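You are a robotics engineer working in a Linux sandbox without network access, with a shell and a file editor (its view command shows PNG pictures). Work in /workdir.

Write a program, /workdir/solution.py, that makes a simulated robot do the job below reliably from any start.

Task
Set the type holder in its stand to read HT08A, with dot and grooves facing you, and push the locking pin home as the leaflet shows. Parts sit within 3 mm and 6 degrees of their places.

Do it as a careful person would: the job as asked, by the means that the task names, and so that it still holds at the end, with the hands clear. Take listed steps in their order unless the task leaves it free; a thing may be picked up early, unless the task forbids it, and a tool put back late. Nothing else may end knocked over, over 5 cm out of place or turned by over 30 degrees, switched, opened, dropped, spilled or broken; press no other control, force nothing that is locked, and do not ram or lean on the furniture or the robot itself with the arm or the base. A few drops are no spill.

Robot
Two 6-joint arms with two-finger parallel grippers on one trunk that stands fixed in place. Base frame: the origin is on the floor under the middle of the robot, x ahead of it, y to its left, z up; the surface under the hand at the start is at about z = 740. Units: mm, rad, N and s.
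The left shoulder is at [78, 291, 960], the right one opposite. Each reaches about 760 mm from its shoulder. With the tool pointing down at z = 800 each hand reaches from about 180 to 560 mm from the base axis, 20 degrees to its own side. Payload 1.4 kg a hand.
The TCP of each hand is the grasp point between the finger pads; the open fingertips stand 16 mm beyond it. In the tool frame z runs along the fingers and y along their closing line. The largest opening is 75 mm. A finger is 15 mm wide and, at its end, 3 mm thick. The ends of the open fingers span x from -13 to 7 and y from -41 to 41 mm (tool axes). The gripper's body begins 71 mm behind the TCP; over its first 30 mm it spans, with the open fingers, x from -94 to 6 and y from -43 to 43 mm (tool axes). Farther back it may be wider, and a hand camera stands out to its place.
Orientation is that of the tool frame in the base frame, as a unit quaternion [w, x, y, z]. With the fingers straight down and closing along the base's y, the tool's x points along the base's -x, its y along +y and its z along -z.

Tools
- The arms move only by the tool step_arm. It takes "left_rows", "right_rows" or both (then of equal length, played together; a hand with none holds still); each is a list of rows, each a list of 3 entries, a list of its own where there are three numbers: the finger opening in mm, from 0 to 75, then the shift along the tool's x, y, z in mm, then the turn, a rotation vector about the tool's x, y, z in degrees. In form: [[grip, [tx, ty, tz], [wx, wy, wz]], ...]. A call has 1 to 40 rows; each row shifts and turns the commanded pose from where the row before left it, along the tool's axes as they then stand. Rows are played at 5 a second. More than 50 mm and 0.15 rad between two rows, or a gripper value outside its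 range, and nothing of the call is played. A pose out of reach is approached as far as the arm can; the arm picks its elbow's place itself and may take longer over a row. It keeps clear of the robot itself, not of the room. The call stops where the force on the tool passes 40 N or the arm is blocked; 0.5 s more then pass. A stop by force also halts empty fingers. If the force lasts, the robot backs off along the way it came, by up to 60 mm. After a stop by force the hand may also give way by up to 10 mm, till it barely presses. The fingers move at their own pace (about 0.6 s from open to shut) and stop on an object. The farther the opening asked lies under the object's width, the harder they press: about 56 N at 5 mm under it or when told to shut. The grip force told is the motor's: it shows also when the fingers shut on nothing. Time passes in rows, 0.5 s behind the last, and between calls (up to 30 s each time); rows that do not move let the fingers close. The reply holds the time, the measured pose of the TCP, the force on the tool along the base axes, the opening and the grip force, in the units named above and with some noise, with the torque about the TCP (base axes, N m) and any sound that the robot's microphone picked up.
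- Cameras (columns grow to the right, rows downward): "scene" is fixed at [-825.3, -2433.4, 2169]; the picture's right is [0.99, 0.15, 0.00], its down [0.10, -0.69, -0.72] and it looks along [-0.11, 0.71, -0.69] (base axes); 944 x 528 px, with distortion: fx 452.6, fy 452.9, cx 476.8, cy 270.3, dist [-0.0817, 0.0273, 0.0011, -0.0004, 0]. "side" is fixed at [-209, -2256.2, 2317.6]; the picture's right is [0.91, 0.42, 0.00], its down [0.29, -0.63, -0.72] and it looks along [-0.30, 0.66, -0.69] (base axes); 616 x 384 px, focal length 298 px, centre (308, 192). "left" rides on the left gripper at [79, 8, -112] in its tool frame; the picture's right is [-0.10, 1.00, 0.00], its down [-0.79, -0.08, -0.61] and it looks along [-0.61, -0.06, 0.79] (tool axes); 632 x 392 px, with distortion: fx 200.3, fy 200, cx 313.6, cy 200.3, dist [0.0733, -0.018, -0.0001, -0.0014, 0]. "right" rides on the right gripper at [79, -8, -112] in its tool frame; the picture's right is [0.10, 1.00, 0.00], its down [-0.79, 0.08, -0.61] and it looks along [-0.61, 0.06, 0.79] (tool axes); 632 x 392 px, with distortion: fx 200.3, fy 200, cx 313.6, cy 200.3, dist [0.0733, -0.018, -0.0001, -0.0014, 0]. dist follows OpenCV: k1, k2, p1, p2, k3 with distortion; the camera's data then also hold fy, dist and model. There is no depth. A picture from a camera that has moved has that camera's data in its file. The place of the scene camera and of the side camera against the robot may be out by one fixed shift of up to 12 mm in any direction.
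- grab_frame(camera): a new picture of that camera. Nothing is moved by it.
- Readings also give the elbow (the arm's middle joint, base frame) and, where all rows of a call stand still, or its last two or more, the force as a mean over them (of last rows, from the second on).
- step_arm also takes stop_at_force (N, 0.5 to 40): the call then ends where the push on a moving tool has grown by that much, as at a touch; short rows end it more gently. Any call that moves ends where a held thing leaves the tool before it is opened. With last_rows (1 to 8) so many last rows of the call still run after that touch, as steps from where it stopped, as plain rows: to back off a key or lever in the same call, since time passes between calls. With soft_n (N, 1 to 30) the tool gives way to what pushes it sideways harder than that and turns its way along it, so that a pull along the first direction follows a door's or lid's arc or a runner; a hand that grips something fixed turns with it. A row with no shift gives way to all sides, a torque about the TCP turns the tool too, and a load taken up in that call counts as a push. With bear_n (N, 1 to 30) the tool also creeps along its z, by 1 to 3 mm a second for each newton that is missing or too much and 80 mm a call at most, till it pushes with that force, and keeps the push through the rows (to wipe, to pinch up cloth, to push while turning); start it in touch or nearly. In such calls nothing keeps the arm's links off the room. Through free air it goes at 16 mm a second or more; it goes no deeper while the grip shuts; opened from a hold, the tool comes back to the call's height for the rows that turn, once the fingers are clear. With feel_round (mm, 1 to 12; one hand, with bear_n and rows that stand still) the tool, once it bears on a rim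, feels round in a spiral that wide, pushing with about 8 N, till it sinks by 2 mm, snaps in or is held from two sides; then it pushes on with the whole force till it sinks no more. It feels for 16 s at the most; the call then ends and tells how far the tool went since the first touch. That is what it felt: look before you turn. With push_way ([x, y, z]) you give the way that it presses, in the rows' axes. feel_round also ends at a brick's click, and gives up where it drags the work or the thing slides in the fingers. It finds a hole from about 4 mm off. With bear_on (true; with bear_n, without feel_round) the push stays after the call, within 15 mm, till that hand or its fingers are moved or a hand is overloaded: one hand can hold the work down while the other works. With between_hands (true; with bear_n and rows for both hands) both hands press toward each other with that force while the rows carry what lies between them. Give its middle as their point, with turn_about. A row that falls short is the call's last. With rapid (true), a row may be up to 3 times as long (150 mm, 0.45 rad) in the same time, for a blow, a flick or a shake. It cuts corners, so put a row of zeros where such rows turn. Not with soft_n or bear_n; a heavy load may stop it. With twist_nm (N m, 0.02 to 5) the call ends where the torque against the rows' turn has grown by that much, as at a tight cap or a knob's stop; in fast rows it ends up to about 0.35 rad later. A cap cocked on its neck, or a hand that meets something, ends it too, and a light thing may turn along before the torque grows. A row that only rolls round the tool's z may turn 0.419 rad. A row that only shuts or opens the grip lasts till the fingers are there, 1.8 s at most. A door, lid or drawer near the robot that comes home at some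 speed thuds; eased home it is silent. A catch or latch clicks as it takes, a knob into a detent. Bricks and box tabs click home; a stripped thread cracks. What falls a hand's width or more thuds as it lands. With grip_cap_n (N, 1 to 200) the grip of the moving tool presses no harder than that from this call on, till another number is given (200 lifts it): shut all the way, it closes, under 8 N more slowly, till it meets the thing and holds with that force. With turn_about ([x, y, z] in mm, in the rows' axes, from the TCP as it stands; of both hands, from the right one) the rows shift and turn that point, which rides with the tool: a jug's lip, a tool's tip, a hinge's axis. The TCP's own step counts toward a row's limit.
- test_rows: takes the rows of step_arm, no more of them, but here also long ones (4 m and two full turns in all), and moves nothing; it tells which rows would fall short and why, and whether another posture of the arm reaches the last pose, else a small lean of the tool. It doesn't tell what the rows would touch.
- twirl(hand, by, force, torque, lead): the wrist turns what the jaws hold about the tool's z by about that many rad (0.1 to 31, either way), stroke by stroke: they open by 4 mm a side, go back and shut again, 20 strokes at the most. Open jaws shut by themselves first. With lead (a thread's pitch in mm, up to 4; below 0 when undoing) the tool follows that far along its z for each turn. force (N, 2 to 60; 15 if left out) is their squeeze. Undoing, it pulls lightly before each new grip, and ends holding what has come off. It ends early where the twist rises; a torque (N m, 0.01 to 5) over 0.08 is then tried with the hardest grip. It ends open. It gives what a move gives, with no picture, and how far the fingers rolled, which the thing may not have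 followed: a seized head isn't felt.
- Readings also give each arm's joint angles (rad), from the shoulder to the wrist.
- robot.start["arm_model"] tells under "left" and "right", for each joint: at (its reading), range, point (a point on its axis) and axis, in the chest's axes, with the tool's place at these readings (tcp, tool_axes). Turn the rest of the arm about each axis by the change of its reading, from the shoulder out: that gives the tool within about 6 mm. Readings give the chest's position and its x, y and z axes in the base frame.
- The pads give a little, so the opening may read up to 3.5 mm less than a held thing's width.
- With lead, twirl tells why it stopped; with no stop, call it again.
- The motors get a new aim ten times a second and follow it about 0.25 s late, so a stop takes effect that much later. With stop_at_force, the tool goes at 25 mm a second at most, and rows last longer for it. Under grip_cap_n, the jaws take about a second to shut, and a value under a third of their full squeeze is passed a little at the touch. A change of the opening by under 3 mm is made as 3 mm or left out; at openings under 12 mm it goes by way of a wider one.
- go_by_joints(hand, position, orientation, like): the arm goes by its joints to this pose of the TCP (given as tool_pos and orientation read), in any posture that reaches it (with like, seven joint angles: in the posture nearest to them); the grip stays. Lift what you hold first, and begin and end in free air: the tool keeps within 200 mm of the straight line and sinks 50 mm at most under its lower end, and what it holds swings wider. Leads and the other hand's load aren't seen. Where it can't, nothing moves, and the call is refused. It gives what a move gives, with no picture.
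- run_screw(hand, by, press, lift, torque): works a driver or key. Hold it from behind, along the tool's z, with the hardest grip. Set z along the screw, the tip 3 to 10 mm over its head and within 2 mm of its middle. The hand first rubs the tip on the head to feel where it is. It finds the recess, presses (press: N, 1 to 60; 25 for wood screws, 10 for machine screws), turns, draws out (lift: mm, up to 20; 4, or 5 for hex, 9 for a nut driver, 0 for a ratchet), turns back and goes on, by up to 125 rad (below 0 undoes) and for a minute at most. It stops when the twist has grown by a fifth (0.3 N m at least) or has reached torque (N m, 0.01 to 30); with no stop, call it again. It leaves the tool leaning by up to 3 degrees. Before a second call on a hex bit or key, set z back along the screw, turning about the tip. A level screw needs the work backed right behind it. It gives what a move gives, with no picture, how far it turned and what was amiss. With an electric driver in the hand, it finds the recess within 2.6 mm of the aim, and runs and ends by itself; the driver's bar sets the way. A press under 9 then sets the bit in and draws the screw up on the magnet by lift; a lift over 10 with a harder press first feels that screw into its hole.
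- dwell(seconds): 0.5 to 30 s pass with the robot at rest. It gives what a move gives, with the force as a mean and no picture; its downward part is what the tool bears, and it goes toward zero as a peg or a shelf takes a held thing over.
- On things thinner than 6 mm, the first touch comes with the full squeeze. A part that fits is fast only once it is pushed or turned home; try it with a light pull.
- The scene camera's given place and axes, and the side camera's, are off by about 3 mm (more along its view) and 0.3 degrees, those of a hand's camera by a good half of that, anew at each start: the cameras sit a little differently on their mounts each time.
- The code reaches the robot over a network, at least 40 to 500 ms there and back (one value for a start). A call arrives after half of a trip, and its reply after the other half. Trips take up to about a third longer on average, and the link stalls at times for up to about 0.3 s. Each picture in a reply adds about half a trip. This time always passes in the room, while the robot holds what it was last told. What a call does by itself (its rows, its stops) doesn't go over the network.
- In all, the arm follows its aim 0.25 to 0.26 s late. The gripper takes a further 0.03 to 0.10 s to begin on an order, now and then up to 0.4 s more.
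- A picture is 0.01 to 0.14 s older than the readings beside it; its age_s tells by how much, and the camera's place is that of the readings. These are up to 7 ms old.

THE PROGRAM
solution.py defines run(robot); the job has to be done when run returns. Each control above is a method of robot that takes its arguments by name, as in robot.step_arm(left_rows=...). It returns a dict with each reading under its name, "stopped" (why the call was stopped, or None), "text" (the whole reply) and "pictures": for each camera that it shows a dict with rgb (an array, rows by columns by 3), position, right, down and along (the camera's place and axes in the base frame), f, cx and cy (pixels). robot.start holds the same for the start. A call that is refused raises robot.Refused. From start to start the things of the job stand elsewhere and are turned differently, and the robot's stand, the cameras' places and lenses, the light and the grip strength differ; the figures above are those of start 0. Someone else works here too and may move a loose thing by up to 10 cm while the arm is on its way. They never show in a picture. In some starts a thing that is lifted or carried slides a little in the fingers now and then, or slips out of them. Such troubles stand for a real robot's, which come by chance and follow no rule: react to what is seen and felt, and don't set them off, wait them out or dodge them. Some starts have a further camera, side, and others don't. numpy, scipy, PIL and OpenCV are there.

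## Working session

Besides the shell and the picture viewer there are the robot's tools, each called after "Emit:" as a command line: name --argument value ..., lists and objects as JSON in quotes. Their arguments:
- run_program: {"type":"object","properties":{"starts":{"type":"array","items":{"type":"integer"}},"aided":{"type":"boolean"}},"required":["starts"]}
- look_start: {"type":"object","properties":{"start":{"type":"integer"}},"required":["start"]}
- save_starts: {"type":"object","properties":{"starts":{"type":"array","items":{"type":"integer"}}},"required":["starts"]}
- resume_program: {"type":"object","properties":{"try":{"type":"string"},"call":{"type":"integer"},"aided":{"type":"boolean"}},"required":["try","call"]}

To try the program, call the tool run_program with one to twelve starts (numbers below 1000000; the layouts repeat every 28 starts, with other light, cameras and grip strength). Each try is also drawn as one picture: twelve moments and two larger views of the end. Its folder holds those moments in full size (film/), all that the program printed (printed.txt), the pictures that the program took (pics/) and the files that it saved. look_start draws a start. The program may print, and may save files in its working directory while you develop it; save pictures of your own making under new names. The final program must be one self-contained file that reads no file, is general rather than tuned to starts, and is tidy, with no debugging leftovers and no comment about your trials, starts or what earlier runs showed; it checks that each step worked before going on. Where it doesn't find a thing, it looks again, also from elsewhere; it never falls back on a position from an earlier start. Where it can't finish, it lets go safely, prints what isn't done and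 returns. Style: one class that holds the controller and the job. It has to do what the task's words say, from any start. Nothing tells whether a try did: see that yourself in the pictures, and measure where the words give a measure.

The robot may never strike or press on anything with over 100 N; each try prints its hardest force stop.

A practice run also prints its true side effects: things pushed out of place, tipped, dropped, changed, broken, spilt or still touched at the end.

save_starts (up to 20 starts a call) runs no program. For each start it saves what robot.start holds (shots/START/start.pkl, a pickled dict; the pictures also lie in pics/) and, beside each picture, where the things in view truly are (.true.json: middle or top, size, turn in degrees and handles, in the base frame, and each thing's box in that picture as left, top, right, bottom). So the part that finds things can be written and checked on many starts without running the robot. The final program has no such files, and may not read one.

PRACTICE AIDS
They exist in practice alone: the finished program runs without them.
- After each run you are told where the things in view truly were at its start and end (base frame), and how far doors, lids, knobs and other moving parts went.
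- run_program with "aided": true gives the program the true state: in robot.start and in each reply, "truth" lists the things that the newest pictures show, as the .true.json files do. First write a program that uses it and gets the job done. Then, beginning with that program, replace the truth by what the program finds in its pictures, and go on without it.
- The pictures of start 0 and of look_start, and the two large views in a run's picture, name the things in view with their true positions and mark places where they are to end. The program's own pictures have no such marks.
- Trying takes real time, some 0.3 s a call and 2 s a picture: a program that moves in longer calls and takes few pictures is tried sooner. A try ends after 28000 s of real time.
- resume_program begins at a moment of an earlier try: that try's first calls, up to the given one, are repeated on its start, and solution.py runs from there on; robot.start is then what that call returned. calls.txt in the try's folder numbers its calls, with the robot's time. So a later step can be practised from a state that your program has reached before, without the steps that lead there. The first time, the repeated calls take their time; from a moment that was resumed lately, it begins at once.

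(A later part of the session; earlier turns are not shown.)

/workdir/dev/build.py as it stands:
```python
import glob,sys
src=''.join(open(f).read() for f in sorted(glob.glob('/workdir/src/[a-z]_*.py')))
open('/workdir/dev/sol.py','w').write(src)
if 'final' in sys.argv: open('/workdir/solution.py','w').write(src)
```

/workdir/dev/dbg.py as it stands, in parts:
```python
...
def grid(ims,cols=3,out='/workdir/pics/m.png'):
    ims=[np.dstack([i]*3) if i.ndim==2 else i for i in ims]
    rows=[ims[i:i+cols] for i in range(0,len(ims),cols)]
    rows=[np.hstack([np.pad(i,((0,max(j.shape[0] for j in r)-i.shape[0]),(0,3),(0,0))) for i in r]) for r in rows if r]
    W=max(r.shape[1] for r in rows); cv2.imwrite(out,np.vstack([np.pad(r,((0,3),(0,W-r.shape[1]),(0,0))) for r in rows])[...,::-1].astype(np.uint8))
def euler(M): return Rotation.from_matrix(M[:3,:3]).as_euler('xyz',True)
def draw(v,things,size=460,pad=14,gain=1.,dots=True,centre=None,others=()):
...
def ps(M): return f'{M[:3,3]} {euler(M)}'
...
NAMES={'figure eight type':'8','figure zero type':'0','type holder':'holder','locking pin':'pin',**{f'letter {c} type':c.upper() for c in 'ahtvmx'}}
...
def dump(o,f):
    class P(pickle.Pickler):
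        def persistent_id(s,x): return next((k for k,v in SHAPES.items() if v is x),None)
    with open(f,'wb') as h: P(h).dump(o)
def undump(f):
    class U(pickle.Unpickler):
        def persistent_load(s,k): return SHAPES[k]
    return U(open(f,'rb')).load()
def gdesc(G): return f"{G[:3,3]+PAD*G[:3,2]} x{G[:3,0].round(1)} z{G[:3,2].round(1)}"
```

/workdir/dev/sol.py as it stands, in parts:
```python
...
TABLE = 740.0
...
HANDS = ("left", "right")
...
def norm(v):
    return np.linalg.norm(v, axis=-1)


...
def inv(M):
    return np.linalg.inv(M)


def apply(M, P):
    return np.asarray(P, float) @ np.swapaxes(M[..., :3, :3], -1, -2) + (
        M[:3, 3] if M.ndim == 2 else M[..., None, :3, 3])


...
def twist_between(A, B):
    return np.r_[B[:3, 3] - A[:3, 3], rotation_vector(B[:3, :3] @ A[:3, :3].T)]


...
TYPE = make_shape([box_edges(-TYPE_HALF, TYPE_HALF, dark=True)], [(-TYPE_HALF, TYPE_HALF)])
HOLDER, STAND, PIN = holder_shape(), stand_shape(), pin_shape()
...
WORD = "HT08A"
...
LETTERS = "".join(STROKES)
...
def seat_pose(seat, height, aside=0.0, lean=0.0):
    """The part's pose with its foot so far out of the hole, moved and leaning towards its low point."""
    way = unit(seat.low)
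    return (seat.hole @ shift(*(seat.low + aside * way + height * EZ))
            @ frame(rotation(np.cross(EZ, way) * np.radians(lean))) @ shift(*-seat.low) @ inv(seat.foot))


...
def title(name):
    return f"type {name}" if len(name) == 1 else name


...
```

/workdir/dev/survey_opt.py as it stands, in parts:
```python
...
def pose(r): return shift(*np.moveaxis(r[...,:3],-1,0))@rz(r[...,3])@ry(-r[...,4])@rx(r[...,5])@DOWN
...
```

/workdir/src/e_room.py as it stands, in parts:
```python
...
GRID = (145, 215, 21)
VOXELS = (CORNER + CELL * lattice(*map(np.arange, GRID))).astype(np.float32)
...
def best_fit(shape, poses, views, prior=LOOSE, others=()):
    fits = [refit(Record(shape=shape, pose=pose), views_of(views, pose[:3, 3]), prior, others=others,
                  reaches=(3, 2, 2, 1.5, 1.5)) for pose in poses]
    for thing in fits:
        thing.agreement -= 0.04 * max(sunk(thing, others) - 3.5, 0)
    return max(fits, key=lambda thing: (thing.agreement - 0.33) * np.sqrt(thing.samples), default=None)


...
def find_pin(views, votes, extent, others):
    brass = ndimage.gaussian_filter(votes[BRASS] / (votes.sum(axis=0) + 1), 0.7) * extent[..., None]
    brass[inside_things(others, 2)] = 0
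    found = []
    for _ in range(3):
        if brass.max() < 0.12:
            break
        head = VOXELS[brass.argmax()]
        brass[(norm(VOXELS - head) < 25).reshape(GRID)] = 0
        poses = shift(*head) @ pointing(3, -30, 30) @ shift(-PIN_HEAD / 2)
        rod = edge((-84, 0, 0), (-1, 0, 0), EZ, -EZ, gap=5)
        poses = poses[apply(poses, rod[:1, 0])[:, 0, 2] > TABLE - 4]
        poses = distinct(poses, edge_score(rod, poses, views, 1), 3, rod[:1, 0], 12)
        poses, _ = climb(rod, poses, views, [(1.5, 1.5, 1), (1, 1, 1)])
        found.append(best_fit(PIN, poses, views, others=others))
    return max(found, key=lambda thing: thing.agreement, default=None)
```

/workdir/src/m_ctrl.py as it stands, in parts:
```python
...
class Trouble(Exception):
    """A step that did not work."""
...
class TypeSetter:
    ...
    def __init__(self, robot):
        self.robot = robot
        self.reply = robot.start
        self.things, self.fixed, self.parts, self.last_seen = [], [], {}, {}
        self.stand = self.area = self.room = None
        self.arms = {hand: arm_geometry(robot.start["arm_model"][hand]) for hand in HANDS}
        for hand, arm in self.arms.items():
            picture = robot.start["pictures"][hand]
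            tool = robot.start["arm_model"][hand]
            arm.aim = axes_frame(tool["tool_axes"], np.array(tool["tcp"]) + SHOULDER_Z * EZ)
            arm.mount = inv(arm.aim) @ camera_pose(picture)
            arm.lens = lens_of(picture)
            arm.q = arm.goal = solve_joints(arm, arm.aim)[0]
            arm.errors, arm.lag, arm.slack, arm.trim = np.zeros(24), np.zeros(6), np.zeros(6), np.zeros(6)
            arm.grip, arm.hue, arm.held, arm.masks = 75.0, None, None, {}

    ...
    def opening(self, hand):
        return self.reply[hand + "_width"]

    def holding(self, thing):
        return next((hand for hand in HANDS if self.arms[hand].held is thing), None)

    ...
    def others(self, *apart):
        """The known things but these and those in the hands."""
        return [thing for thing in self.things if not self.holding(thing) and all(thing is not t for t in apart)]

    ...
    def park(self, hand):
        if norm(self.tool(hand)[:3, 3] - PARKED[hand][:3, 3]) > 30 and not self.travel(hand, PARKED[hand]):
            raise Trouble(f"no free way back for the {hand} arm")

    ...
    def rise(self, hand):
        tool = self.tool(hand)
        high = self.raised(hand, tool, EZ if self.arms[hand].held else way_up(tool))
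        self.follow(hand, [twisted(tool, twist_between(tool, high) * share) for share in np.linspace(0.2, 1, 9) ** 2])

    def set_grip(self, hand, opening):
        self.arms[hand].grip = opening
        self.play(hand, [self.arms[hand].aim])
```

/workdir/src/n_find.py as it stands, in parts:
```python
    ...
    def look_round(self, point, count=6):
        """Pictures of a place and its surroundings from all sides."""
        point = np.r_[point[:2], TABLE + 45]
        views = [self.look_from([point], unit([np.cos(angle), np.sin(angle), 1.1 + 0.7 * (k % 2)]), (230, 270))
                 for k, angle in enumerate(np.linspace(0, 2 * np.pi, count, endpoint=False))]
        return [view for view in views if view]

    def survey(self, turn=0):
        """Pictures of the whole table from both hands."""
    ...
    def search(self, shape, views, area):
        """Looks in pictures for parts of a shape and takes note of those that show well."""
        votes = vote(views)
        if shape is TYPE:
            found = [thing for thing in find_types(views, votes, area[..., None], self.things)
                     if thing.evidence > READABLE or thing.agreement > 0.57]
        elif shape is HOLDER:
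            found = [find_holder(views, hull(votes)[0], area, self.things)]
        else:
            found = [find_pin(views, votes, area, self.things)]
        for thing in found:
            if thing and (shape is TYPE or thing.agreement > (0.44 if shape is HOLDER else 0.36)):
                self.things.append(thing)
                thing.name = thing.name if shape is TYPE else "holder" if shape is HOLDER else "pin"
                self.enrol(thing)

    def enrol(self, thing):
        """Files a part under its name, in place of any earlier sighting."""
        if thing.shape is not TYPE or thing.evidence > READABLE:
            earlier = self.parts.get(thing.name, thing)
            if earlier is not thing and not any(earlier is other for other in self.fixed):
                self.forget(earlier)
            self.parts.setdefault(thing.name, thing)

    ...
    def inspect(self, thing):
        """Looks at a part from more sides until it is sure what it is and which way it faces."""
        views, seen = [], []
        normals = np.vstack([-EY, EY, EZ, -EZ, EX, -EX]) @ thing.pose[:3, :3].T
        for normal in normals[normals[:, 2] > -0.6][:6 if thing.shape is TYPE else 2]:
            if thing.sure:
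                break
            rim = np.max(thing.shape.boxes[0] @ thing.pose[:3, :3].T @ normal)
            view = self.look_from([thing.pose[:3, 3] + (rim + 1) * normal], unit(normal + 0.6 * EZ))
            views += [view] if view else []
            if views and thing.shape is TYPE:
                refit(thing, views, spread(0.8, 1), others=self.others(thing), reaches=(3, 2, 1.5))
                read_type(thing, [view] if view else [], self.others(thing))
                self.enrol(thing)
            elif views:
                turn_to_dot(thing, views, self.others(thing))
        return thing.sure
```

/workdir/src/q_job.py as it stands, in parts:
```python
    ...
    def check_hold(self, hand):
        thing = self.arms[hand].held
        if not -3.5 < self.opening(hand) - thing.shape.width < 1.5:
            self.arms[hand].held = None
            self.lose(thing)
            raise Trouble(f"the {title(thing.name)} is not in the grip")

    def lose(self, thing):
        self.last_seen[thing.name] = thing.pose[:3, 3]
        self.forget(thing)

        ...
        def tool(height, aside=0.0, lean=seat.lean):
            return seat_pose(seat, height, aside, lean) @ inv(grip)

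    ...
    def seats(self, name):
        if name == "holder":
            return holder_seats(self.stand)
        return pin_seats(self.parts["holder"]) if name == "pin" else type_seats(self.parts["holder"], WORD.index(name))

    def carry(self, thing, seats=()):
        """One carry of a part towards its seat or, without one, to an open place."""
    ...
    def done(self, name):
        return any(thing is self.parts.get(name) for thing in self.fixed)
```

```bash
cd /workdir; cat >> src/q_job.py <<'EOF'

    def unread(self):
        return [thing for thing in self.things if thing.shape is TYPE and self.parts.get(thing.name) is not thing]

    def find(self, name):
        """One more effort to find a part: where it was last seen, among unread types, or all over the table."""
        shape = {"holder": HOLDER, "pin": PIN}.get(name, TYPE)
        unread = self.unread() if shape is TYPE else []
        fresh = [thing for thing in unread if not hasattr(thing, "inspected")]
        loose = [thing for thing in unread if thing.pose[2, 3] < TABLE + 19 or set(LETTERS) - set(WORD) <= set(self.parts)]
        if name in self.last_seen:
            point = self.last_seen.pop(name)
            near = norm(VOXELS[:, :2] - point[:2]).reshape(GRID)[..., 0] < 190
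            self.search(shape, self.look_round(point), self.area & near)
        elif fresh:
            self.inspect(max(fresh, key=merit))
        elif loose:
            thing = max(loose, key=merit)
            del thing.inspected
            self.carry(thing)
        else:
            self.surveys += 1
            self.search(shape, self.survey(20 * (-1) ** self.surveys), self.area)

    def advance(self, name):
        """The next thing to be done for a part."""
        thing = self.parts.get(name)
        for arm in self.arms.values():
            if arm.held and arm.held is not thing:
                return self.carry(arm.held)
        if thing is None:
            return self.find(name)
        if not thing.sure and not self.holding(thing) and not self.inspect(thing):
            return self.carry(thing) if self.parts.get(name) is thing else None
        return self.carry(thing, self.seats(name))

    def recover(self):
        """Brings both hands up clear, open unless they still hold a part."""
        for hand, arm in self.arms.items():
            try:
                if arm.held:
                    self.check_hold(hand)
                    self.rise(hand)
            except Trouble as trouble:
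                print(trouble)
            if not arm.held and arm.grip < 75:
                self.set_grip(hand, max(arm.grip, 24, self.opening(hand) + 9))
                self.rise(hand)
                self.set_grip(hand, 75)

    def work(self):
        if self.room is None:
            self.take_stock()
        for name in ("holder", *WORD, "pin"):
            for _ in range(14):
                if not self.done(name):
                    try:
                        self.advance(name)
                    except Trouble as trouble:
                        print(trouble)
                        self.recover()
            if not self.done(name):
                raise Trouble(f"the {title(name)} is not in its place")
        for hand in HANDS:
            self.park(hand)
EOF
python3 - <<'EOF'
p='/workdir/src/m_ctrl.py'; s=open(p).read()
s=s.replace("        self.stand = self.area = self.room = None\n","        self.stand = self.area = self.room = None\n        self.surveys = 0\n")
open(p,'w').write(s)
p='/workdir/src/n_find.py'; s=open(p).read()
s=s.replace("        views, seen = [], []\n","        views, thing.inspected = [], True\n")
s=s.replace("""                self.enrol(thing)
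            elif views:""","""                if len(views) > 1 and thing.agreement < 0.35:
                    self.lose(thing)
                    return False
                self.enrol(thing)
            elif views:""")
open(p,'w').write(s)
p='/workdir/src/e_room.py'; s=open(p).read()
s=s.replace("""        found.append(best_fit(PIN, poses, views, others=others))
""","""        found.append(best_fit(PIN, poses, views, others=others))
        found[-1].sure = True
""")
open(p,'w').write(s)
EOF
python3 dev/build.py; mkdir -p dev/ck/run; cat > dev/exp.py <<'EOF'
from dbg import *
import traceback
class Counted:
    def __init__(s,r,n=0): s.r=r; s.start=r.start; s.n=n; s.Refused=r.Refused; s.T={}
    def __getattr__(s,n):
        def f(**kw):
            s.n+=1; o=getattr(s.r,n)(**kw); s.last=o
            if n=='grab_frame' and o.get('truth'): s.T={NAMES.get(t['name'],t['name']):t for t in o['truth']}
            if o.get('stopped'): print('   !! stopped',o['stopped'],'call',s.n)
            return o
        return f
def f1(v): return np.array2string(np.asarray(v,float),precision=1,separator=' ')
class X(TypeSetter):
    def say(s,*a): print(f'[{s.robot.n} t{s.reply["clock"]:.0f} r{time.time()-T0:.0f}]',*a,flush=True)
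    def advance(s,name):
        r=s.robot; s.robot=None; s.n0=r.n; rep=s.reply; s.reply={k:v for k,v in rep.items() if k not in('pictures','truth')}
        dump(s,f'/workdir/dev/ck/run/{os.getcwd().split("start")[-1]}_{rep["clock"]:.1f}.pkl'); s.robot=r
        s.say('== CK advance',name); return super().advance(name)
    def take_stock(s):
        super().take_stock(); s.say('stock',{n:(round(t.agreement,2),)+(() if t.sure else ('?',)) for n,t in s.parts.items()},'unread',len(s.unread()))
    def plan(s,T,seats):
        p=super().plan(T,seats)
        if p: s.say('plan',T.name,p.hand,f'c{p.cost:.1f} o{p.opening:.0f}',gdesc(p.grasp),f'low {f1(p.seat.low)}' if p.seat else 'rest '+ps(p.rest))
        return p
    def shot(s,tag,views,things,centre=None):
        grid([draw(v,things,size=400,centre=centre or things[0],pad=22,others=s.others(*things)) for v in views],3,f'{s.robot.n:03d}_{tag}.png')
    def check_place(s,hand,T):
        b=T.pose
        try: super().check_place(hand,T)
        finally: s.say('  place',f'a{T.agreement:.2f} n{T.samples:.0f}',f1(twist_between(b,T.pose)*[1,1,1,57,57,57]))
    def look(s,hand): s.__class__.seen=super().look(hand); return s.seen
    def two_views(s,*a):
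        V=super().two_views(*a); X.V=V; return V
    def measure_grip(s,hand,points,axis,anchored):
        T=s.arms[hand].held; b=T.grip; g=super().measure_grip(hand,points,axis,anchored)
        s.say('  grip',f'w{s.opening(hand)} a{T.agreement:.2f}','anch',[round(getattr(v,'agreement',0),2) for v in X.V],'slip',f1(twist_between(b,T.grip)*[1,1,1,57,57,57]),'corr',f1(twist_between(T.grip,g)*[1,1,1,57,57,57]))
        T.pose=s.tool(hand)@g; s.shot('grip',X.V,[T]+(s.fixed if anchored else [])); return g
    def insert(s,hand,T,seat):
        X.seat=seat
        try: return super().insert(hand,T,seat)
        finally: X.seat=None
    seat=None
    def follow(s,hand,poses,force=np.zeros(3),*a,**k):
        super().follow(hand,poses,force,*a,**k); T=s.arms[hand].held
        if X.seat and T and np.any(force):
            g=sys._getframe(2).f_locals.get('grip',T.grip); P=inv(X.seat.hole)@s.tool(hand)@g@X.seat.foot
            s.say('    stage low',f1(apply(P,X.seat.low)-X.seat.low),'rot',f1(euler(P)),'F',s.reply[hand+'_ft_force'])
    def check_seat(s,hand,T,seat):
        try: super().check_seat(hand,T,seat)
        finally:
            t=s.robot.T.get(T.name); s.say('  seat',f'a{T.agreement:.2f} proud {getattr(T,"proud",99):.1f}',f1(twist_between(seat_pose(seat,-seat.depth),T.pose)*[1,1,1,57,57,57]),t and (t['centre'],t['yaw'],t['tilt']))
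            s.shot('seat',X.V,[T]+[o for o in s.fixed if o is not T])
def run(robot):
    global T0; T0=time.time()
    if robot.start.get('clock',0)>0:
        j=undump(f'/workdir/dev/ck/run/{os.getcwd().split("start")[-1]}_{robot.start["clock"]:.1f}.pkl'); j.robot=Counted(robot,j.n0)
    else: j=X(Counted(robot))
    try: exec(open('/workdir/dev/todo.py').read(),{**globals(),'j':j})
    except Exception: traceback.print_exc(file=sys.stdout)
    j.say('end')
EOF
cat > dev/todo.py <<'EOF'
if j.room is None: j.take_stock()
for n in ('holder','H','T'):
    for _ in range(2):
        if not j.done(n): j.advance(n)
EOF
cat solution.py
```

```text
import sys
sys.path.insert(0,'/workdir/dev')
from exp import run
```

Emit:
run_program --starts '[11]' --aided true

```text
start 11: the program ran to its end; ended at 0 s after 0 calls; force stops 0; side effects: none; picture: runs/019_start11/film.png
truly, at the start (base frame, mm): type holder middle [246.0, 131.0, 773.0], turned -101.0 degrees; figure eight type middle [392.0, 35.0, 761.0], turned 123.0 degrees; letter a type middle [576.0, 87.0, 761.0], turned 143.0 degrees; letter h type middle [309.0, 288.0, 761.0], turned 126.0 degrees; figure zero type middle [441.0, 230.0, 761.0], turned -141.0 degrees; letter t type middle [549.0, 4.0, 761.0], turned -138.0 degrees; locking pin middle [281.0, -115.0, 745.0], turned -4.0 degrees; pin rest middle [350.0, -45.0, 752.0], turned -90.0 degrees; letter v type middle [317.0, 219.0, 767.0], turned -90.0 degrees; letter x type middle [317.0, 127.0, 767.0], turned -90.0 degrees; letter m type middle [363.0, 173.0, 767.0], turned -90.0 degrees; medium collet middle [315.0, -215.0, 760.0], turned -90.0 degrees; type block middle [340.0, 150.0, 748.0], turned -90.0 degrees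; chuck body middle [405.0, -218.0, 779.0], turned -90.0 degrees; small collet middle [315.0, -280.0, 760.0], turned -90.0 degrees; chuck body middle [475.0, -218.0, 779.0], turned -90.0 degrees
truly, at the end (base frame, mm): type holder middle [246.0, 131.0, 773.0], turned -101.0 degrees; figure eight type middle [392.0, 35.0, 761.0], turned 123.0 degrees; letter a type middle [576.0, 87.0, 761.0], turned 143.0 degrees; letter h type middle [309.0, 288.0, 761.0], turned 126.0 degrees; figure zero type middle [441.0, 230.0, 761.0], turned -141.0 degrees; letter t type middle [549.0, 4.0, 761.0], turned -138.0 degrees; locking pin middle [281.0, -115.0, 745.0], turned -4.0 degrees; pin rest middle [350.0, -45.0, 752.0], turned -90.0 degrees; letter v type middle [317.0, 219.0, 767.0], turned -90.0 degrees; letter x type middle [317.0, 127.0, 767.0], turned -90.0 degrees; letter m type middle [363.0, 173.0, 767.0], turned -90.0 degrees; medium collet middle [315.0, -215.0, 760.0], turned -90.0 degrees; type block middle [340.0, 150.0, 748.0], turned -90.0 degrees; chuck body middle [405.0, -218.0, 779.0], turned -90.0 degrees; small collet middle [315.0, -280.0, 760.0], turned -90.0 degrees; chuck body middle [475.0, -218.0, 779.0], turned -90.0 degrees
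Traceback (most recent call last):
  File "/workdir/dev/exp.py", line 58, in run
    try: exec(open('/workdir/dev/todo.py').read(),{**globals(),'j':j})
         ~~~~^^^^^^^^^^^^^^^^^^^^^^^^^^^^^^^^^^^^^^^^^^^^^^^^^^^^^^^^^
  File "<string>", line 1, in <module>
  File "/workdir/dev/exp.py", line 20, in take_stock
    super().take_stock(); s.say('stock',{n:(round(t.agreement,2),)+(() if t.sure else ('?',)) for n,t in s.parts.items()},'unread',len(s.unread()))
    ~~~~~~~~~~~~~~~~~~^^
  File "/workdir/dev/sol.py", line 1585, in take_stock
    views = self.survey()
  File "/workdir/dev/sol.py", line 1564, in survey
    self.park(other_hand(hand))
    ~~~~~~~~~^^^^^^^^^^^^^^^^^^
  File "/workdir/dev/sol.py", line 1491, in park
    raise Trouble(f"no free way back for the {hand} arm")
sol.Trouble: no free way back for the left arm
[0 t0 r0] end
```

```bash
cd /workdir; ls; ls src dev; wc -l src/*.py; cat solution.py; cat dev/build.py; cat dev/exp.py dev/todo.py
```

```text
dev
mont.py
pics
runs
shots
solution.py
src
start0
summ.py
dev:
__pycache__
ba0.py
base.py
build.py
cal.py
ck
dbg.py
edge.py
err11.pkl
exp.py
kin.py
par11.pkl
plot.py
rect.py
shapes0.py
sol.py
survey_opt.py
tmp1.py
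tmp2.py
tmp3.py
tmp4.py
tmp5.py
todo.py
vis0.py
xb.py
xi.py

src:
a_geom.py
b_cam.py
c_hand.py
d_shape.py
e_room.py
f_read.py
g_hold.py
m_ctrl.py
n_find.py
p_plan.py
q_job.py
  195 src/a_geom.py
  178 src/b_cam.py
  127 src/c_hand.py
  259 src/d_shape.py
  257 src/e_room.py
  124 src/f_read.py
   88 src/g_hold.py
  278 src/m_ctrl.py
  146 src/n_find.py
   95 src/p_plan.py
  234 src/q_job.py
 1981 total
import sys
sys.path.insert(0,'/workdir/dev')
from exp import run
import glob,sys
src=''.join(open(f).read() for f in sorted(glob.glob('/workdir/src/[a-z]_*.py')))
open('/workdir/dev/sol.py','w').write(src)
if 'final' in sys.argv: open('/workdir/solution.py','w').write(src)
from dbg import *
import traceback
class Counted:
    def __init__(s,r,n=0): s.r=r; s.start=r.start; s.n=n; s.Refused=r.Refused; s.T={}
    def __getattr__(s,n):
        def f(**kw):
            s.n+=1; o=getattr(s.r,n)(**kw); s.last=o
            if n=='grab_frame' and o.get('truth'): s.T={NAMES.get(t['name'],t['name']):t for t in o['truth']}
            if o.get('stopped'): print('   !! stopped',o['stopped'],'call',s.n)
            return o
        return f
def f1(v): return np.array2string(np.asarray(v,float),precision=1,separator=' ')
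class X(TypeSetter):
    def say(s,*a): print(f'[{s.robot.n} t{s.reply["clock"]:.0f} r{time.time()-T0:.0f}]',*a,flush=True)
    def advance(s,name):
        r=s.robot; s.robot=None; s.n0=r.n; rep=s.reply; s.reply={k:v for k,v in rep.items() if k not in('pictures','truth')}
        dump(s,f'/workdir/dev/ck/run/{os.getcwd().split("start")[-1]}_{rep["clock"]:.1f}.pkl'); s.robot=r
        s.say('== CK advance',name); return super().advance(name)
    def take_stock(s):
        super().take_stock(); s.say('stock',{n:(round(t.agreement,2),)+(() if t.sure else ('?',)) for n,t in s.parts.items()},'unread',len(s.unread()))
    def plan(s,T,seats):
        p=super().plan(T,seats)
        if p: s.say('plan',T.name,p.hand,f'c{p.cost:.1f} o{p.opening:.0f}',gdesc(p.grasp),f'low {f1(p.seat.low)}' if p.seat else 'rest '+ps(p.rest))
        return p
    def shot(s,tag,views,things,centre=None):
        grid([draw(v,things,size=400,centre=centre or things[0],pad=22,others=s.others(*things)) for v in views],3,f'{s.robot.n:03d}_{tag}.png')
    def check_place(s,hand,T):
        b=T.pose
        try: super().check_place(hand,T)
        finally: s.say('  place',f'a{T.agreement:.2f} n{T.samples:.0f}',f1(twist_between(b,T.pose)*[1,1,1,57,57,57]))
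    def look(s,hand): s.__class__.seen=super().look(hand); return s.seen
    def two_views(s,*a):
        V=super().two_views(*a); X.V=V; return V
    def measure_grip(s,hand,points,axis,anchored):
        T=s.arms[hand].held; b=T.grip; g=super().measure_grip(hand,points,axis,anchored)
        s.say('  grip',f'w{s.opening(hand)} a{T.agreement:.2f}','anch',[round(getattr(v,'agreement',0),2) for v in X.V],'slip',f1(twist_between(b,T.grip)*[1,1,1,57,57,57]),'corr',f1(twist_between(T.grip,g)*[1,1,1,57,57,57]))
        T.pose=s.tool(hand)@g; s.shot('grip',X.V,[T]+(s.fixed if anchored else [])); return g
    def insert(s,hand,T,seat):
        X.seat=seat
        try: return super().insert(hand,T,seat)
        finally: X.seat=None
    seat=None
    def follow(s,hand,poses,force=np.zeros(3),*a,**k):
        super().follow(hand,poses,force,*a,**k); T=s.arms[hand].held
        if X.seat and T and np.any(force):
            g=sys._getframe(2).f_locals.get('grip',T.grip); P=inv(X.seat.hole)@s.tool(hand)@g@X.seat.foot
            s.say('    stage low',f1(apply(P,X.seat.low)-X.seat.low),'rot',f1(euler(P)),'F',s.reply[hand+'_ft_force'])
    def check_seat(s,hand,T,seat):
        try: super().check_seat(hand,T,seat)
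        finally:
            t=s.robot.T.get(T.name); s.say('  seat',f'a{T.agreement:.2f} proud {getattr(T,"proud",99):.1f}',f1(twist_between(seat_pose(seat,-seat.depth),T.pose)*[1,1,1,57,57,57]),t and (t['centre'],t['yaw'],t['tilt']))
            s.shot('seat',X.V,[T]+[o for o in s.fixed if o is not T])
def run(robot):
    global T0; T0=time.time()
    if robot.start.get('clock',0)>0:
        j=undump(f'/workdir/dev/ck/run/{os.getcwd().split("start")[-1]}_{robot.start["clock"]:.1f}.pkl'); j.robot=Counted(robot,j.n0)
    else: j=X(Counted(robot))
    try: exec(open('/workdir/dev/todo.py').read(),{**globals(),'j':j})
    except Exception: traceback.print_exc(file=sys.stdout)
    j.say('end')
if j.room is None: j.take_stock()
for n in ('holder','H','T'):
    for _ in range(2):
        if not j.done(n): j.advance(n)
```

```bash
cd /workdir; cat src/a_geom.py src/m_ctrl.py
```

```text
"""Sets the type holder in its stand to read HT08A and locks it with the pin."""
from functools import lru_cache
from types import SimpleNamespace as Record

import cv2
import numpy as np
from scipy import ndimage, sparse
from scipy.spatial import ConvexHull, cKDTree
from scipy.spatial.transform import Rotation

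TABLE = 740.0
SHOULDER_Z = 960.0
HANDS = ("left", "right")
EX, EY, EZ = np.eye(3)


# ---------------------------------------------------------------- frames

def unit(v):
    v = np.asarray(v, float)
    return v / (np.linalg.norm(v, axis=-1, keepdims=True) + 1e-12)


def norm(v):
    return np.linalg.norm(v, axis=-1)


def shift(x=0.0, y=0.0, z=0.0):
    x, y, z = np.broadcast_arrays(x, y, z)
    M = np.zeros(x.shape + (4, 4)) + np.eye(4)
    M[..., 0, 3], M[..., 1, 3], M[..., 2, 3] = x, y, z
    return M


def spin(axis, angle):
    """Turn(s) by angle (rad) about coordinate axis 0, 1 or 2."""
    angle = np.asarray(angle, float)
    i, j = (axis + 1) % 3, (axis + 2) % 3
    M = np.zeros(angle.shape + (4, 4)) + np.eye(4)
    M[..., i, i] = M[..., j, j] = np.cos(angle)
    M[..., j, i] = np.sin(angle)
    M[..., i, j] = -np.sin(angle)
    return M


def rx(degrees):
    return spin(0, np.radians(degrees))


def ry(degrees):
    return spin(1, np.radians(degrees))


def rz(degrees):
    return spin(2, np.radians(degrees))


def frame(R, p=(0, 0, 0)):
    M = np.eye(4)
    M[:3, :3], M[:3, 3] = R, p
    return M


def axes_frame(axes, p):
    u, _, v = np.linalg.svd(np.array(axes, float).T)
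    return frame(u @ v, p)


def rotation(vector):
    return cv2.Rodrigues(np.array(vector, float).reshape(3, 1))[0]


def rotation_vector(R):
    return Rotation.from_matrix(R[..., :3, :3]).as_rotvec()


def angle_between(A, B):
    """Degrees of turn between frames."""
    trace = np.sum(A[..., :3, :3] * B[..., :3, :3], axis=(-1, -2))
    return np.degrees(np.arccos(np.clip((trace - 1) / 2, -1, 1)))


def inv(M):
    return np.linalg.inv(M)


def apply(M, P):
    return np.asarray(P, float) @ np.swapaxes(M[..., :3, :3], -1, -2) + (
        M[:3, 3] if M.ndim == 2 else M[..., None, :3, 3])


def twisted(M, x):
    """M shifted by x[:3] and turned about its own origin by x[3:], both in base axes."""
    return frame(rotation(x[3:6]) @ M[:3, :3], M[:3, 3] + x[:3])


def twist_between(A, B):
    return np.r_[B[:3, 3] - A[:3, 3], rotation_vector(B[:3, :3] @ A[:3, :3].T)]


def between(A, B, count):
    """So many frames evenly on the way from A to B, the last being B."""
    return [twisted(A, twist_between(A, B) * i / count) for i in range(1, count + 1)]


def leaning(x, y, z, yaw=0, forward=0, sideways=0):
    """Tool pose(s) with the fingers down, leaning forward and sideways, then turned."""
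    return shift(x, y, z) @ rz(yaw) @ ry(-np.asarray(forward)) @ rx(sideways) @ ry(180)


def lattice(*ranges):
    return np.stack(np.meshgrid(*ranges, indexing="ij"), axis=-1).reshape(-1, len(ranges))


def skew(w):
    return np.cross(np.eye(3), w[..., None, :])


# ---------------------------------------------------------------- the arms

JOINT_AXES = (2, 1, 1, 1, 0, 2)


def arm_geometry(model):
    """Link offsets and joint ranges of an arm; every joint is zero with the arm straight up."""
    used = [0, 1, 3, 4, 5, 6]
    point = np.array(model["point"])[used] + SHOULDER_Z * EZ
    axis = unit(np.array(model["axis"])[used])
    tool = axes_frame(model["tool_axes"], np.array(model["tcp"]) + SHOULDER_Z * EZ)
    wrist = point[4] + axis[4] * ((point[5] - point[4]) @ axis[4])
    lengths = norm(np.diff(np.vstack([point[1:4], wrist]), axis=0))
    links = [np.r_[point[0, :2], point[1, 2]], norm((point[1] - point[0])[:2]) * EX,
             *(lengths[:, None] * EZ), 0 * EZ, -apply(inv(tool), wrist)]
    arm = Record(links=np.array(links), limits=np.tile([-9.0, 9.0], (6, 1)))
    q = solve_joints(arm, tool)[0]
    sign = np.sign(np.sum(joint_axes(link_frames(arm, q)) * axis, axis=1))
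    play = np.array(model["range"])[used] - np.array(model["at"])[used, None]
    arm.limits = np.sort(q[:, None] + sign[:, None] * play, axis=1)
    return arm


def link_frames(arm, q):
    """The frames of the six joints and of the tool."""
    M, frames = np.eye(4), []
    for i, axis in enumerate(JOINT_AXES):
        M = M @ shift(*arm.links[i]) @ spin(axis, q[..., i])
        frames.append(M)
    return np.stack(frames + [M @ shift(*arm.links[6])], axis=-3)


def tool_pose(arm, q):
    return link_frames(arm, q)[..., 6, :, :]


def joint_axes(frames):
    return np.stack([frames[..., i, :3, a] for i, a in enumerate(JOINT_AXES)], axis=-2)


def jacobian(frames, point):
    axes = joint_axes(frames)
    return np.vstack([np.cross(axes, point - frames[:6, :3, 3]).T, axes.T])


def solve_joints(arm, M):
    """Joint angles for tool pose(s) M and their margin (rad) to the limits, < 0 out of reach."""
    wrist = M[..., :3, 3] - M[..., :3, :3] @ arm.links[6] - arm.links[0]
    turn = np.arctan2(wrist[..., 1], wrist[..., 0])
    R = spin(2, -turn) @ M
    pitch = np.arctan2(R[..., 0, 2], R[..., 2, 2]) % (2 * np.pi)
    upper, fore, hand = arm.links[2:5, 2]
    out = norm(wrist[..., :2]) - arm.links[1, 0] - hand * np.sin(pitch)
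    up = wrist[..., 2] - hand * np.cos(pitch)
    cosine = (out ** 2 + up ** 2 - upper ** 2 - fore ** 2) / (2 * upper * fore)
    elbow = np.arccos(np.clip(cosine, -1, 1))
    shoulder = np.arctan2(out, up) - np.arctan2(fore * np.sin(elbow), upper + fore * np.cos(elbow))
    q = np.stack([turn, shoulder, elbow, pitch - shoulder - elbow,
                  -np.arcsin(np.clip(R[..., 1, 2], -1, 1)),
                  np.arctan2(R[..., 1, 0], R[..., 1, 1])], axis=-1)
    margin = np.minimum(q - arm.limits[:, 0], arm.limits[:, 1] - q).min(axis=-1)
    return q, np.minimum(margin, np.minimum(elbow - 0.25, 4 * (0.97 - cosine)))


def gravity_load(frames):
    """Rough torque (N m) of the arm's weight on each joint."""
    p = frames[:, :3, 3]
    masses = [(1.5, (p[1] + p[2]) / 2, 2), (1.0, (p[2] + p[3]) / 2, 3), (0.4, p[3], 4),
              (0.4, p[4], 5), (0.9, apply(frames[6], [-30, 0, -95]), 6)]
    axes = joint_axes(frames)
    return sum(9.81e-3 * kg * np.sum(np.cross(at - p[:6], -EZ) * axes, axis=1) * (np.arange(6) < n)
               for kg, at, n in masses)


def read_pose(reply, hand):
    w, x, y, z = reply[hand + "_orientation"]
    return frame(Rotation.from_quat([x, y, z, w]).as_matrix(), reply[hand + "_tool_pos"])


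# ---------------------------------------------------------------- the robot and its job

STIFFNESS = np.array([300, 380, 340, 23, 27, 20.0])  # N m / rad
FRICTION = np.radians([0.06, 0.28, 0.14, 0.38, 0.40, 0.42])
CRUISE = 825.0  # the lowest point of a hand and its load in travel
PARKED = {"left": leaning(290, 335, 950), "right": leaning(310, -370, 950)}
OUTLOOKS = leaning(0, 0, 0, *lattice(range(-180, 180, 20), range(-45, 31, 15), (-25, 0, 25)).T)
SURVEY = {"left": [(260, 290, 900, -10, 0, -30), (360, 320, 900, -80, -5, -15), (520, 290, 890, -100, -15, 10),
                   (540, 180, 900, -120, -5, 30), (350, 100, 910, -130, -30, 20), (490, 40, 890, -130, 10, 5),
                   (230, 70, 930, 0, 15, 20), (510, 30, 900, 70, -25, -25), (470, 340, 890, 80, 20, 10),
                   (280, 220, 900, 110, -25, 15), (270, 260, 950, 80, 5, -35)],
          "right": [(350, -200, 900, -90, -30, 15), (230, -10, 950, -20, 20, 25), (440, -220, 890, -80, 25, -5),
                    (420, 60, 900, -40, -25, 10), (280, -90, 900, 100, -25, -5), (520, 30, 900, 120, -20, -25),
                    (430, -210, 890, 100, 35, 5), (540, -130, 920, 130, 0, -30), (240, -210, 960, 90, 30, -5)]}


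class Trouble(Exception):
    """A step that did not work."""


def other_hand(hand):
    return HANDS[hand == "left"]


class TypeSetter:
    """Drives both arms and does the job."""

    def __init__(self, robot):
        self.robot = robot
        self.reply = robot.start
        self.things, self.fixed, self.parts, self.last_seen = [], [], {}, {}
        self.stand = self.area = self.room = None
        self.surveys = 0
        self.arms = {hand: arm_geometry(robot.start["arm_model"][hand]) for hand in HANDS}
        for hand, arm in self.arms.items():
            picture = robot.start["pictures"][hand]
            tool = robot.start["arm_model"][hand]
            arm.aim = axes_frame(tool["tool_axes"], np.array(tool["tcp"]) + SHOULDER_Z * EZ)
            arm.mount = inv(arm.aim) @ camera_pose(picture)
            arm.lens = lens_of(picture)
            arm.q = arm.goal = solve_joints(arm, arm.aim)[0]
            arm.errors, arm.lag, arm.slack, arm.trim = np.zeros(24), np.zeros(6), np.zeros(6), np.zeros(6)
            arm.grip, arm.hue, arm.held, arm.masks = 75.0, None, None, {}

    # ------------------------------------------------------------ readings

    def note(self, reply):
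        self.reply = reply
        for hand, arm in self.arms.items():
            q = solve_joints(arm, read_pose(reply, hand))[0]
            moved = np.abs(q - arm.q) > 0.003
            arm.lag = np.where(moved, np.sign(q - arm.q), arm.lag)
            arm.q = q
            if arm.held:
                arm.held.pose = self.tool(hand) @ arm.held.grip
        return reply

    def frames(self, hand):
        """Where the links and the tool truly are."""
        arm = self.arms[hand]
        return link_frames(arm, arm.q + joint_error(arm, gravity_load(link_frames(arm, arm.q)), arm.lag))

    def tool(self, hand):
        return self.frames(hand)[6]

    def motor_angles(self, hand, pose):
        """The joint readings at which the tool truly has this pose."""
        arm = self.arms[hand]
        q = solve_joints(arm, pose)[0]
        return q - joint_error(arm, gravity_load(link_frames(arm, q)), arm.lag)

    def opening(self, hand):
        return self.reply[hand + "_width"]

    def holding(self, thing):
        return next((hand for hand in HANDS if self.arms[hand].held is thing), None)

    def clear_pixels(self, hand, view):
        """Where the robot itself is not in a camera's picture."""
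        arm, other, width = self.arms[hand], other_hand(hand), round(self.opening(hand))
        if width not in arm.masks:
            arm.masks[width] = own_hand_mask(arm.lens, arm.mount, width)
        return 1 - (arm.masks[width] | other_arm_mask(view, self.frames(other), self.opening(other)))

    def look(self, hand):
        arm = self.arms[hand]
        picture = self.robot.grab_frame(camera=hand)["pictures"][hand]
        q = solve_joints(arm, camera_pose(picture) @ inv(arm.mount))[0]
        view = Record(hand=hand, rgb=picture["rgb"], lens=arm.lens, q=q, lag=arm.lag, scatter=np.zeros(6),
                      load=gravity_load(link_frames(arm, q)))
        place_view(arm, view)
        view.clear = self.clear_pixels(hand, view)
        add_colours(view)
        add_edges(view)
        if arm.hue is not None:
            mark_table(view, arm.hue)
        return view

    # ------------------------------------------------------------ room to move

    def others(self, *apart):
        """The known things but these and those in the hands."""
        return [thing for thing in self.things if not self.holding(thing) and all(thing is not t for t in apart)]

    def distance(self, P, apart=()):
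        """How far points are from the table, the trunk and all that stands on the table."""
        d = P[..., 2] - TALLEST if self.room is None else room_distance(self.room, P)
        near = P[..., 0] < 230
        d[near] = np.minimum(d[near], box_distance(P[near], TRUNK))
        low = P[..., 2] < TALLEST + 50
        P, gap = P[low], d[low]
        for thing in self.others(*apart):
            near = np.sum((P - thing.pose[:3, 3]) ** 2, axis=1) < (thing.shape.radius + 30) ** 2
            gap[near] = np.minimum(gap[near], box_distance(apply(inv(thing.pose), P[near]), thing.shape.boxes))
        d[low] = gap
        return d

    def body(self, hand, poses, opening, load):
        """Points of the hand, its load and the forearm at each tool pose, and the room to allow round each."""
        points, room = hand_points(round(self.opening(hand) if opening is None else opening))
        if load is not None:
            points, room = np.vstack([points, load]), np.r_[room, np.zeros(len(load))]
        beads, radii = arm_beads(link_frames(self.arms[hand], solve_joints(self.arms[hand], poses)[0]))
        return np.concatenate([apply(poses, points), beads[:, 5:]], axis=1), np.r_[room, radii[5:]]

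    def clearance(self, hand, poses, opening=None, load=None, apart=()):
        """The room that an arm has at each tool pose; load holds points that ride in the tool."""
        P, room = self.body(hand, np.asarray(poses), opening, load)
        return np.min(self.distance(P, apart) - room, axis=1)

    def arm_gap(self, hand, poses):
        """The room between the arms with one of them at each tool pose."""
        other = other_hand(hand)
        P, room = self.body(hand, np.asarray(poses), None, self.load(hand))
        some = (np.arange(len(room)) % 5 == 0) | (room > 10)
        P, frames = P[:, some], self.frames(other)
        centres, sizes = arm_beads(frames)
        gap = np.minimum(box_distance(apply(inv(frames[6]), P), HAND_OUTLINE),
                         np.min(norm(P[:, :, None] - centres) - sizes, axis=2) - 20)
        held = self.arms[other].held
        if held:
            gap = np.minimum(gap, box_distance(apply(inv(held.pose), P), held.shape.boxes))
        return np.min(gap - room[some], axis=1) - 10

    def freedom(self, hand, poses):
        return np.minimum(self.clearance(hand, poses, load=self.load(hand)), self.arm_gap(hand, poses))

    def load(self, hand):
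        held = self.arms[hand].held
        return None if held is None else apply(held.grip, held.shape.skin)

    def joint_line(self, hand, A, B, stride=32.0):
        """Tool poses from A to B with all joints moving evenly."""
        arm = self.arms[hand]
        a, b = solve_joints(arm, np.array([A, B]))[0]
        poses = tool_pose(arm, np.linspace(a, b, 21))
        pace = max(norm(np.diff(poses[:, :3, 3], axis=0)).max() / stride,
                   angle_between(poses[1:], poses[:-1]).max() / (stride * 0.19))
        return list(tool_pose(arm, np.linspace(a, b, int(20 * pace) + 2)[1:]))

    def route(self, hand, goal):
        """Stops on a free way to the goal, or None."""
        start = self.tool(hand)
        ends = np.array([start, goal])
        least = np.minimum(self.freedom(hand, ends) - 1.5, 15)
        tried = {}

        def free(A, B):
            key = A.tobytes() + B.tobytes()
            if key not in tried:
                poses = np.array(self.joint_line(hand, A, B, 14.0))
                gone = norm(poses[:, None, :3, 3] - ends[:, :3, 3])
                need = np.minimum((least + 0.15 * gone).min(axis=1), 15)
                tried[key] = np.all(self.freedom(hand, poses) >= need)
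            return tried[key]

        def above(M):
            inward = unit((self.arms[hand].links[0] - M[:3, 3]) * [1, 1, 0])
            poses = [shift(*(up * EZ + back * inward)) @ M for up in (0, 35, 70, 110, 160)
                     for back in (0, 45, -45)[:3 if up else 1]]
            return [pose for pose in poses if solve_joints(self.arms[hand], pose)[1] > 0.05]

        side = 1 if hand == "left" else -1
        hubs = [[]] + [[leaning(x, side * y, 960, -20 * side, 15)] for x, y in ((380, 220), (330, 330), (400, 80))]
        ways = [[start, A, *hub, B, goal] for hub in hubs for A in above(start) for B in above(goal)]
        ways.sort(key=lambda way: norm(np.diff(np.array(way)[:, :3, 3], axis=0)).sum() + 200 * len(way))
        for way in ways:
            if free(*way[:2]) and free(*way[-2:]) and all(free(A, B) for A, B in zip(way[1:-2], way[2:-1])):
                return way
        return None

    # ------------------------------------------------------------ motion

    def play(self, hand, aims):
        """Sends the arm's aim through these poses, one row each."""
        arm, rows = self.arms[hand], []
        for aim in aims:
            count = int(max(norm(aim[:3, 3] - arm.aim[:3, 3]) / 45, angle_between(aim, arm.aim) / 8)) + 1
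            for pose in between(arm.aim, aim, count):
                step = inv(arm.aim) @ pose
                move, turn = step[:3, 3].round(1), np.degrees(rotation_vector(step)).round(1)
                rows.append([float(arm.grip), move.tolist(), turn.tolist()])
                arm.aim = arm.aim @ frame(rotation(np.radians(turn)), move)
        for first in range(0, len(rows), 40):
            reply = self.note(self.robot.step_arm(**{hand + "_rows": rows[first:first + 40]}))
            if reply["stopped"]:
                break
        if reply["stopped"] or norm(read_pose(reply, hand)[:3, 3] - arm.aim[:3, 3]) > 45:
            arm.aim, arm.goal = read_pose(reply, hand), arm.q
            arm.slack, arm.trim = np.zeros(6), np.zeros(6)
            raise Trouble(f"the {hand} arm stopped short ({reply['stopped']})")

    def follow(self, hand, poses, force=np.zeros(3), at=np.zeros(3), hold=2):
        """Moves through poses, with leads for friction, the load and a force (one, or one per pose) at a tool point."""
        arm, aims = self.arms[hand], []
        weight = arm.held.shape.weight if arm.held else 0.0
        for pose, push in zip(poses, np.broadcast_to(force, (len(poses), 3))):
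            if solve_joints(arm, pose)[1] < -0.3:
                raise Trouble(f"a place is out of the {hand} arm's reach")
            q = self.motor_angles(hand, pose)
            arm.slack, arm.goal = np.clip(arm.slack + 2 * (q - arm.goal), -FRICTION, FRICTION), q
            frames = link_frames(arm, q)
            torque = (push @ jacobian(frames, apply(frames[6], at))[:3]
                      + weight * jacobian(frames, apply(frames[6], 15 * EZ))[2]) / 1000
            aims.append(tool_pose(arm, q + arm.slack + arm.trim + torque / STIFFNESS))
        self.play(hand, aims + aims[-1:] * hold)

    def straight(self, hand, pose, stride=12.0, **options):
        start = self.tool(hand)
        count = int(max(norm(pose[:3, 3] - start[:3, 3]), angle_between(start, pose) / 0.3) / stride) + 1
        self.follow(hand, between(start, pose, count), **options)

    def settle(self, hand, pose, within=0.9):
        arm = self.arms[hand]
        for _ in range(5):
            tool = self.tool(hand)
            if norm(tool[:3, 3] - pose[:3, 3]) < within and angle_between(tool, pose) < 0.6 * within:
                break
            short = self.motor_angles(hand, pose) - arm.q
            arm.slack = np.clip(arm.slack + 1.5 * short, -FRICTION, FRICTION)
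            arm.trim = arm.trim + 0.5 * short
            self.follow(hand, [pose], hold=1)

    def travel(self, hand, goal):
        """Goes by a free way, if there is one."""
        way = self.route(hand, goal) if self.arm_gap(hand, [goal])[0] > 0 else None
        if way:
            self.follow(hand, [pose for A, B in zip(way, way[1:]) if A is way[0] or not np.allclose(A, B)
                               for pose in self.joint_line(hand, A, B)], hold=3)
        return way is not None

    def move(self, hand, goal, further=()):
        """Goes to the goal; the other arm makes way for that and for further poses, if it must."""
        if self.arm_gap(hand, [goal, *further]).min() < 8 or not self.travel(hand, goal):
            self.park(other_hand(hand))
            if not self.travel(hand, goal):
                raise Trouble(f"no free way for the {hand} arm")

    def park(self, hand):
        if norm(self.tool(hand)[:3, 3] - PARKED[hand][:3, 3]) > 30 and not self.travel(hand, PARKED[hand]):
            raise Trouble(f"no free way back for the {hand} arm")

    def raised(self, hand, tool, way=EZ):
        """The tool's pose drawn up to the height of travel, or as near to it as the arm reaches."""
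        lowest = self.body(hand, tool[None], None, self.load(hand))[0][..., 2].min()
        poses = moved(tool, np.outer(np.linspace(0, max(CRUISE - lowest, 10) / way[2], 12), way))
        return poses[np.flatnonzero(np.r_[solve_joints(self.arms[hand], poses[1:])[1] < 0.03, True])[0]]

    def rise(self, hand):
        tool = self.tool(hand)
        high = self.raised(hand, tool, EZ if self.arms[hand].held else way_up(tool))
        self.follow(hand, [twisted(tool, twist_between(tool, high) * share) for share in np.linspace(0.2, 1, 9) ** 2])

    def set_grip(self, hand, opening):
        self.arms[hand].grip = opening
        self.play(hand, [self.arms[hand].aim])
```

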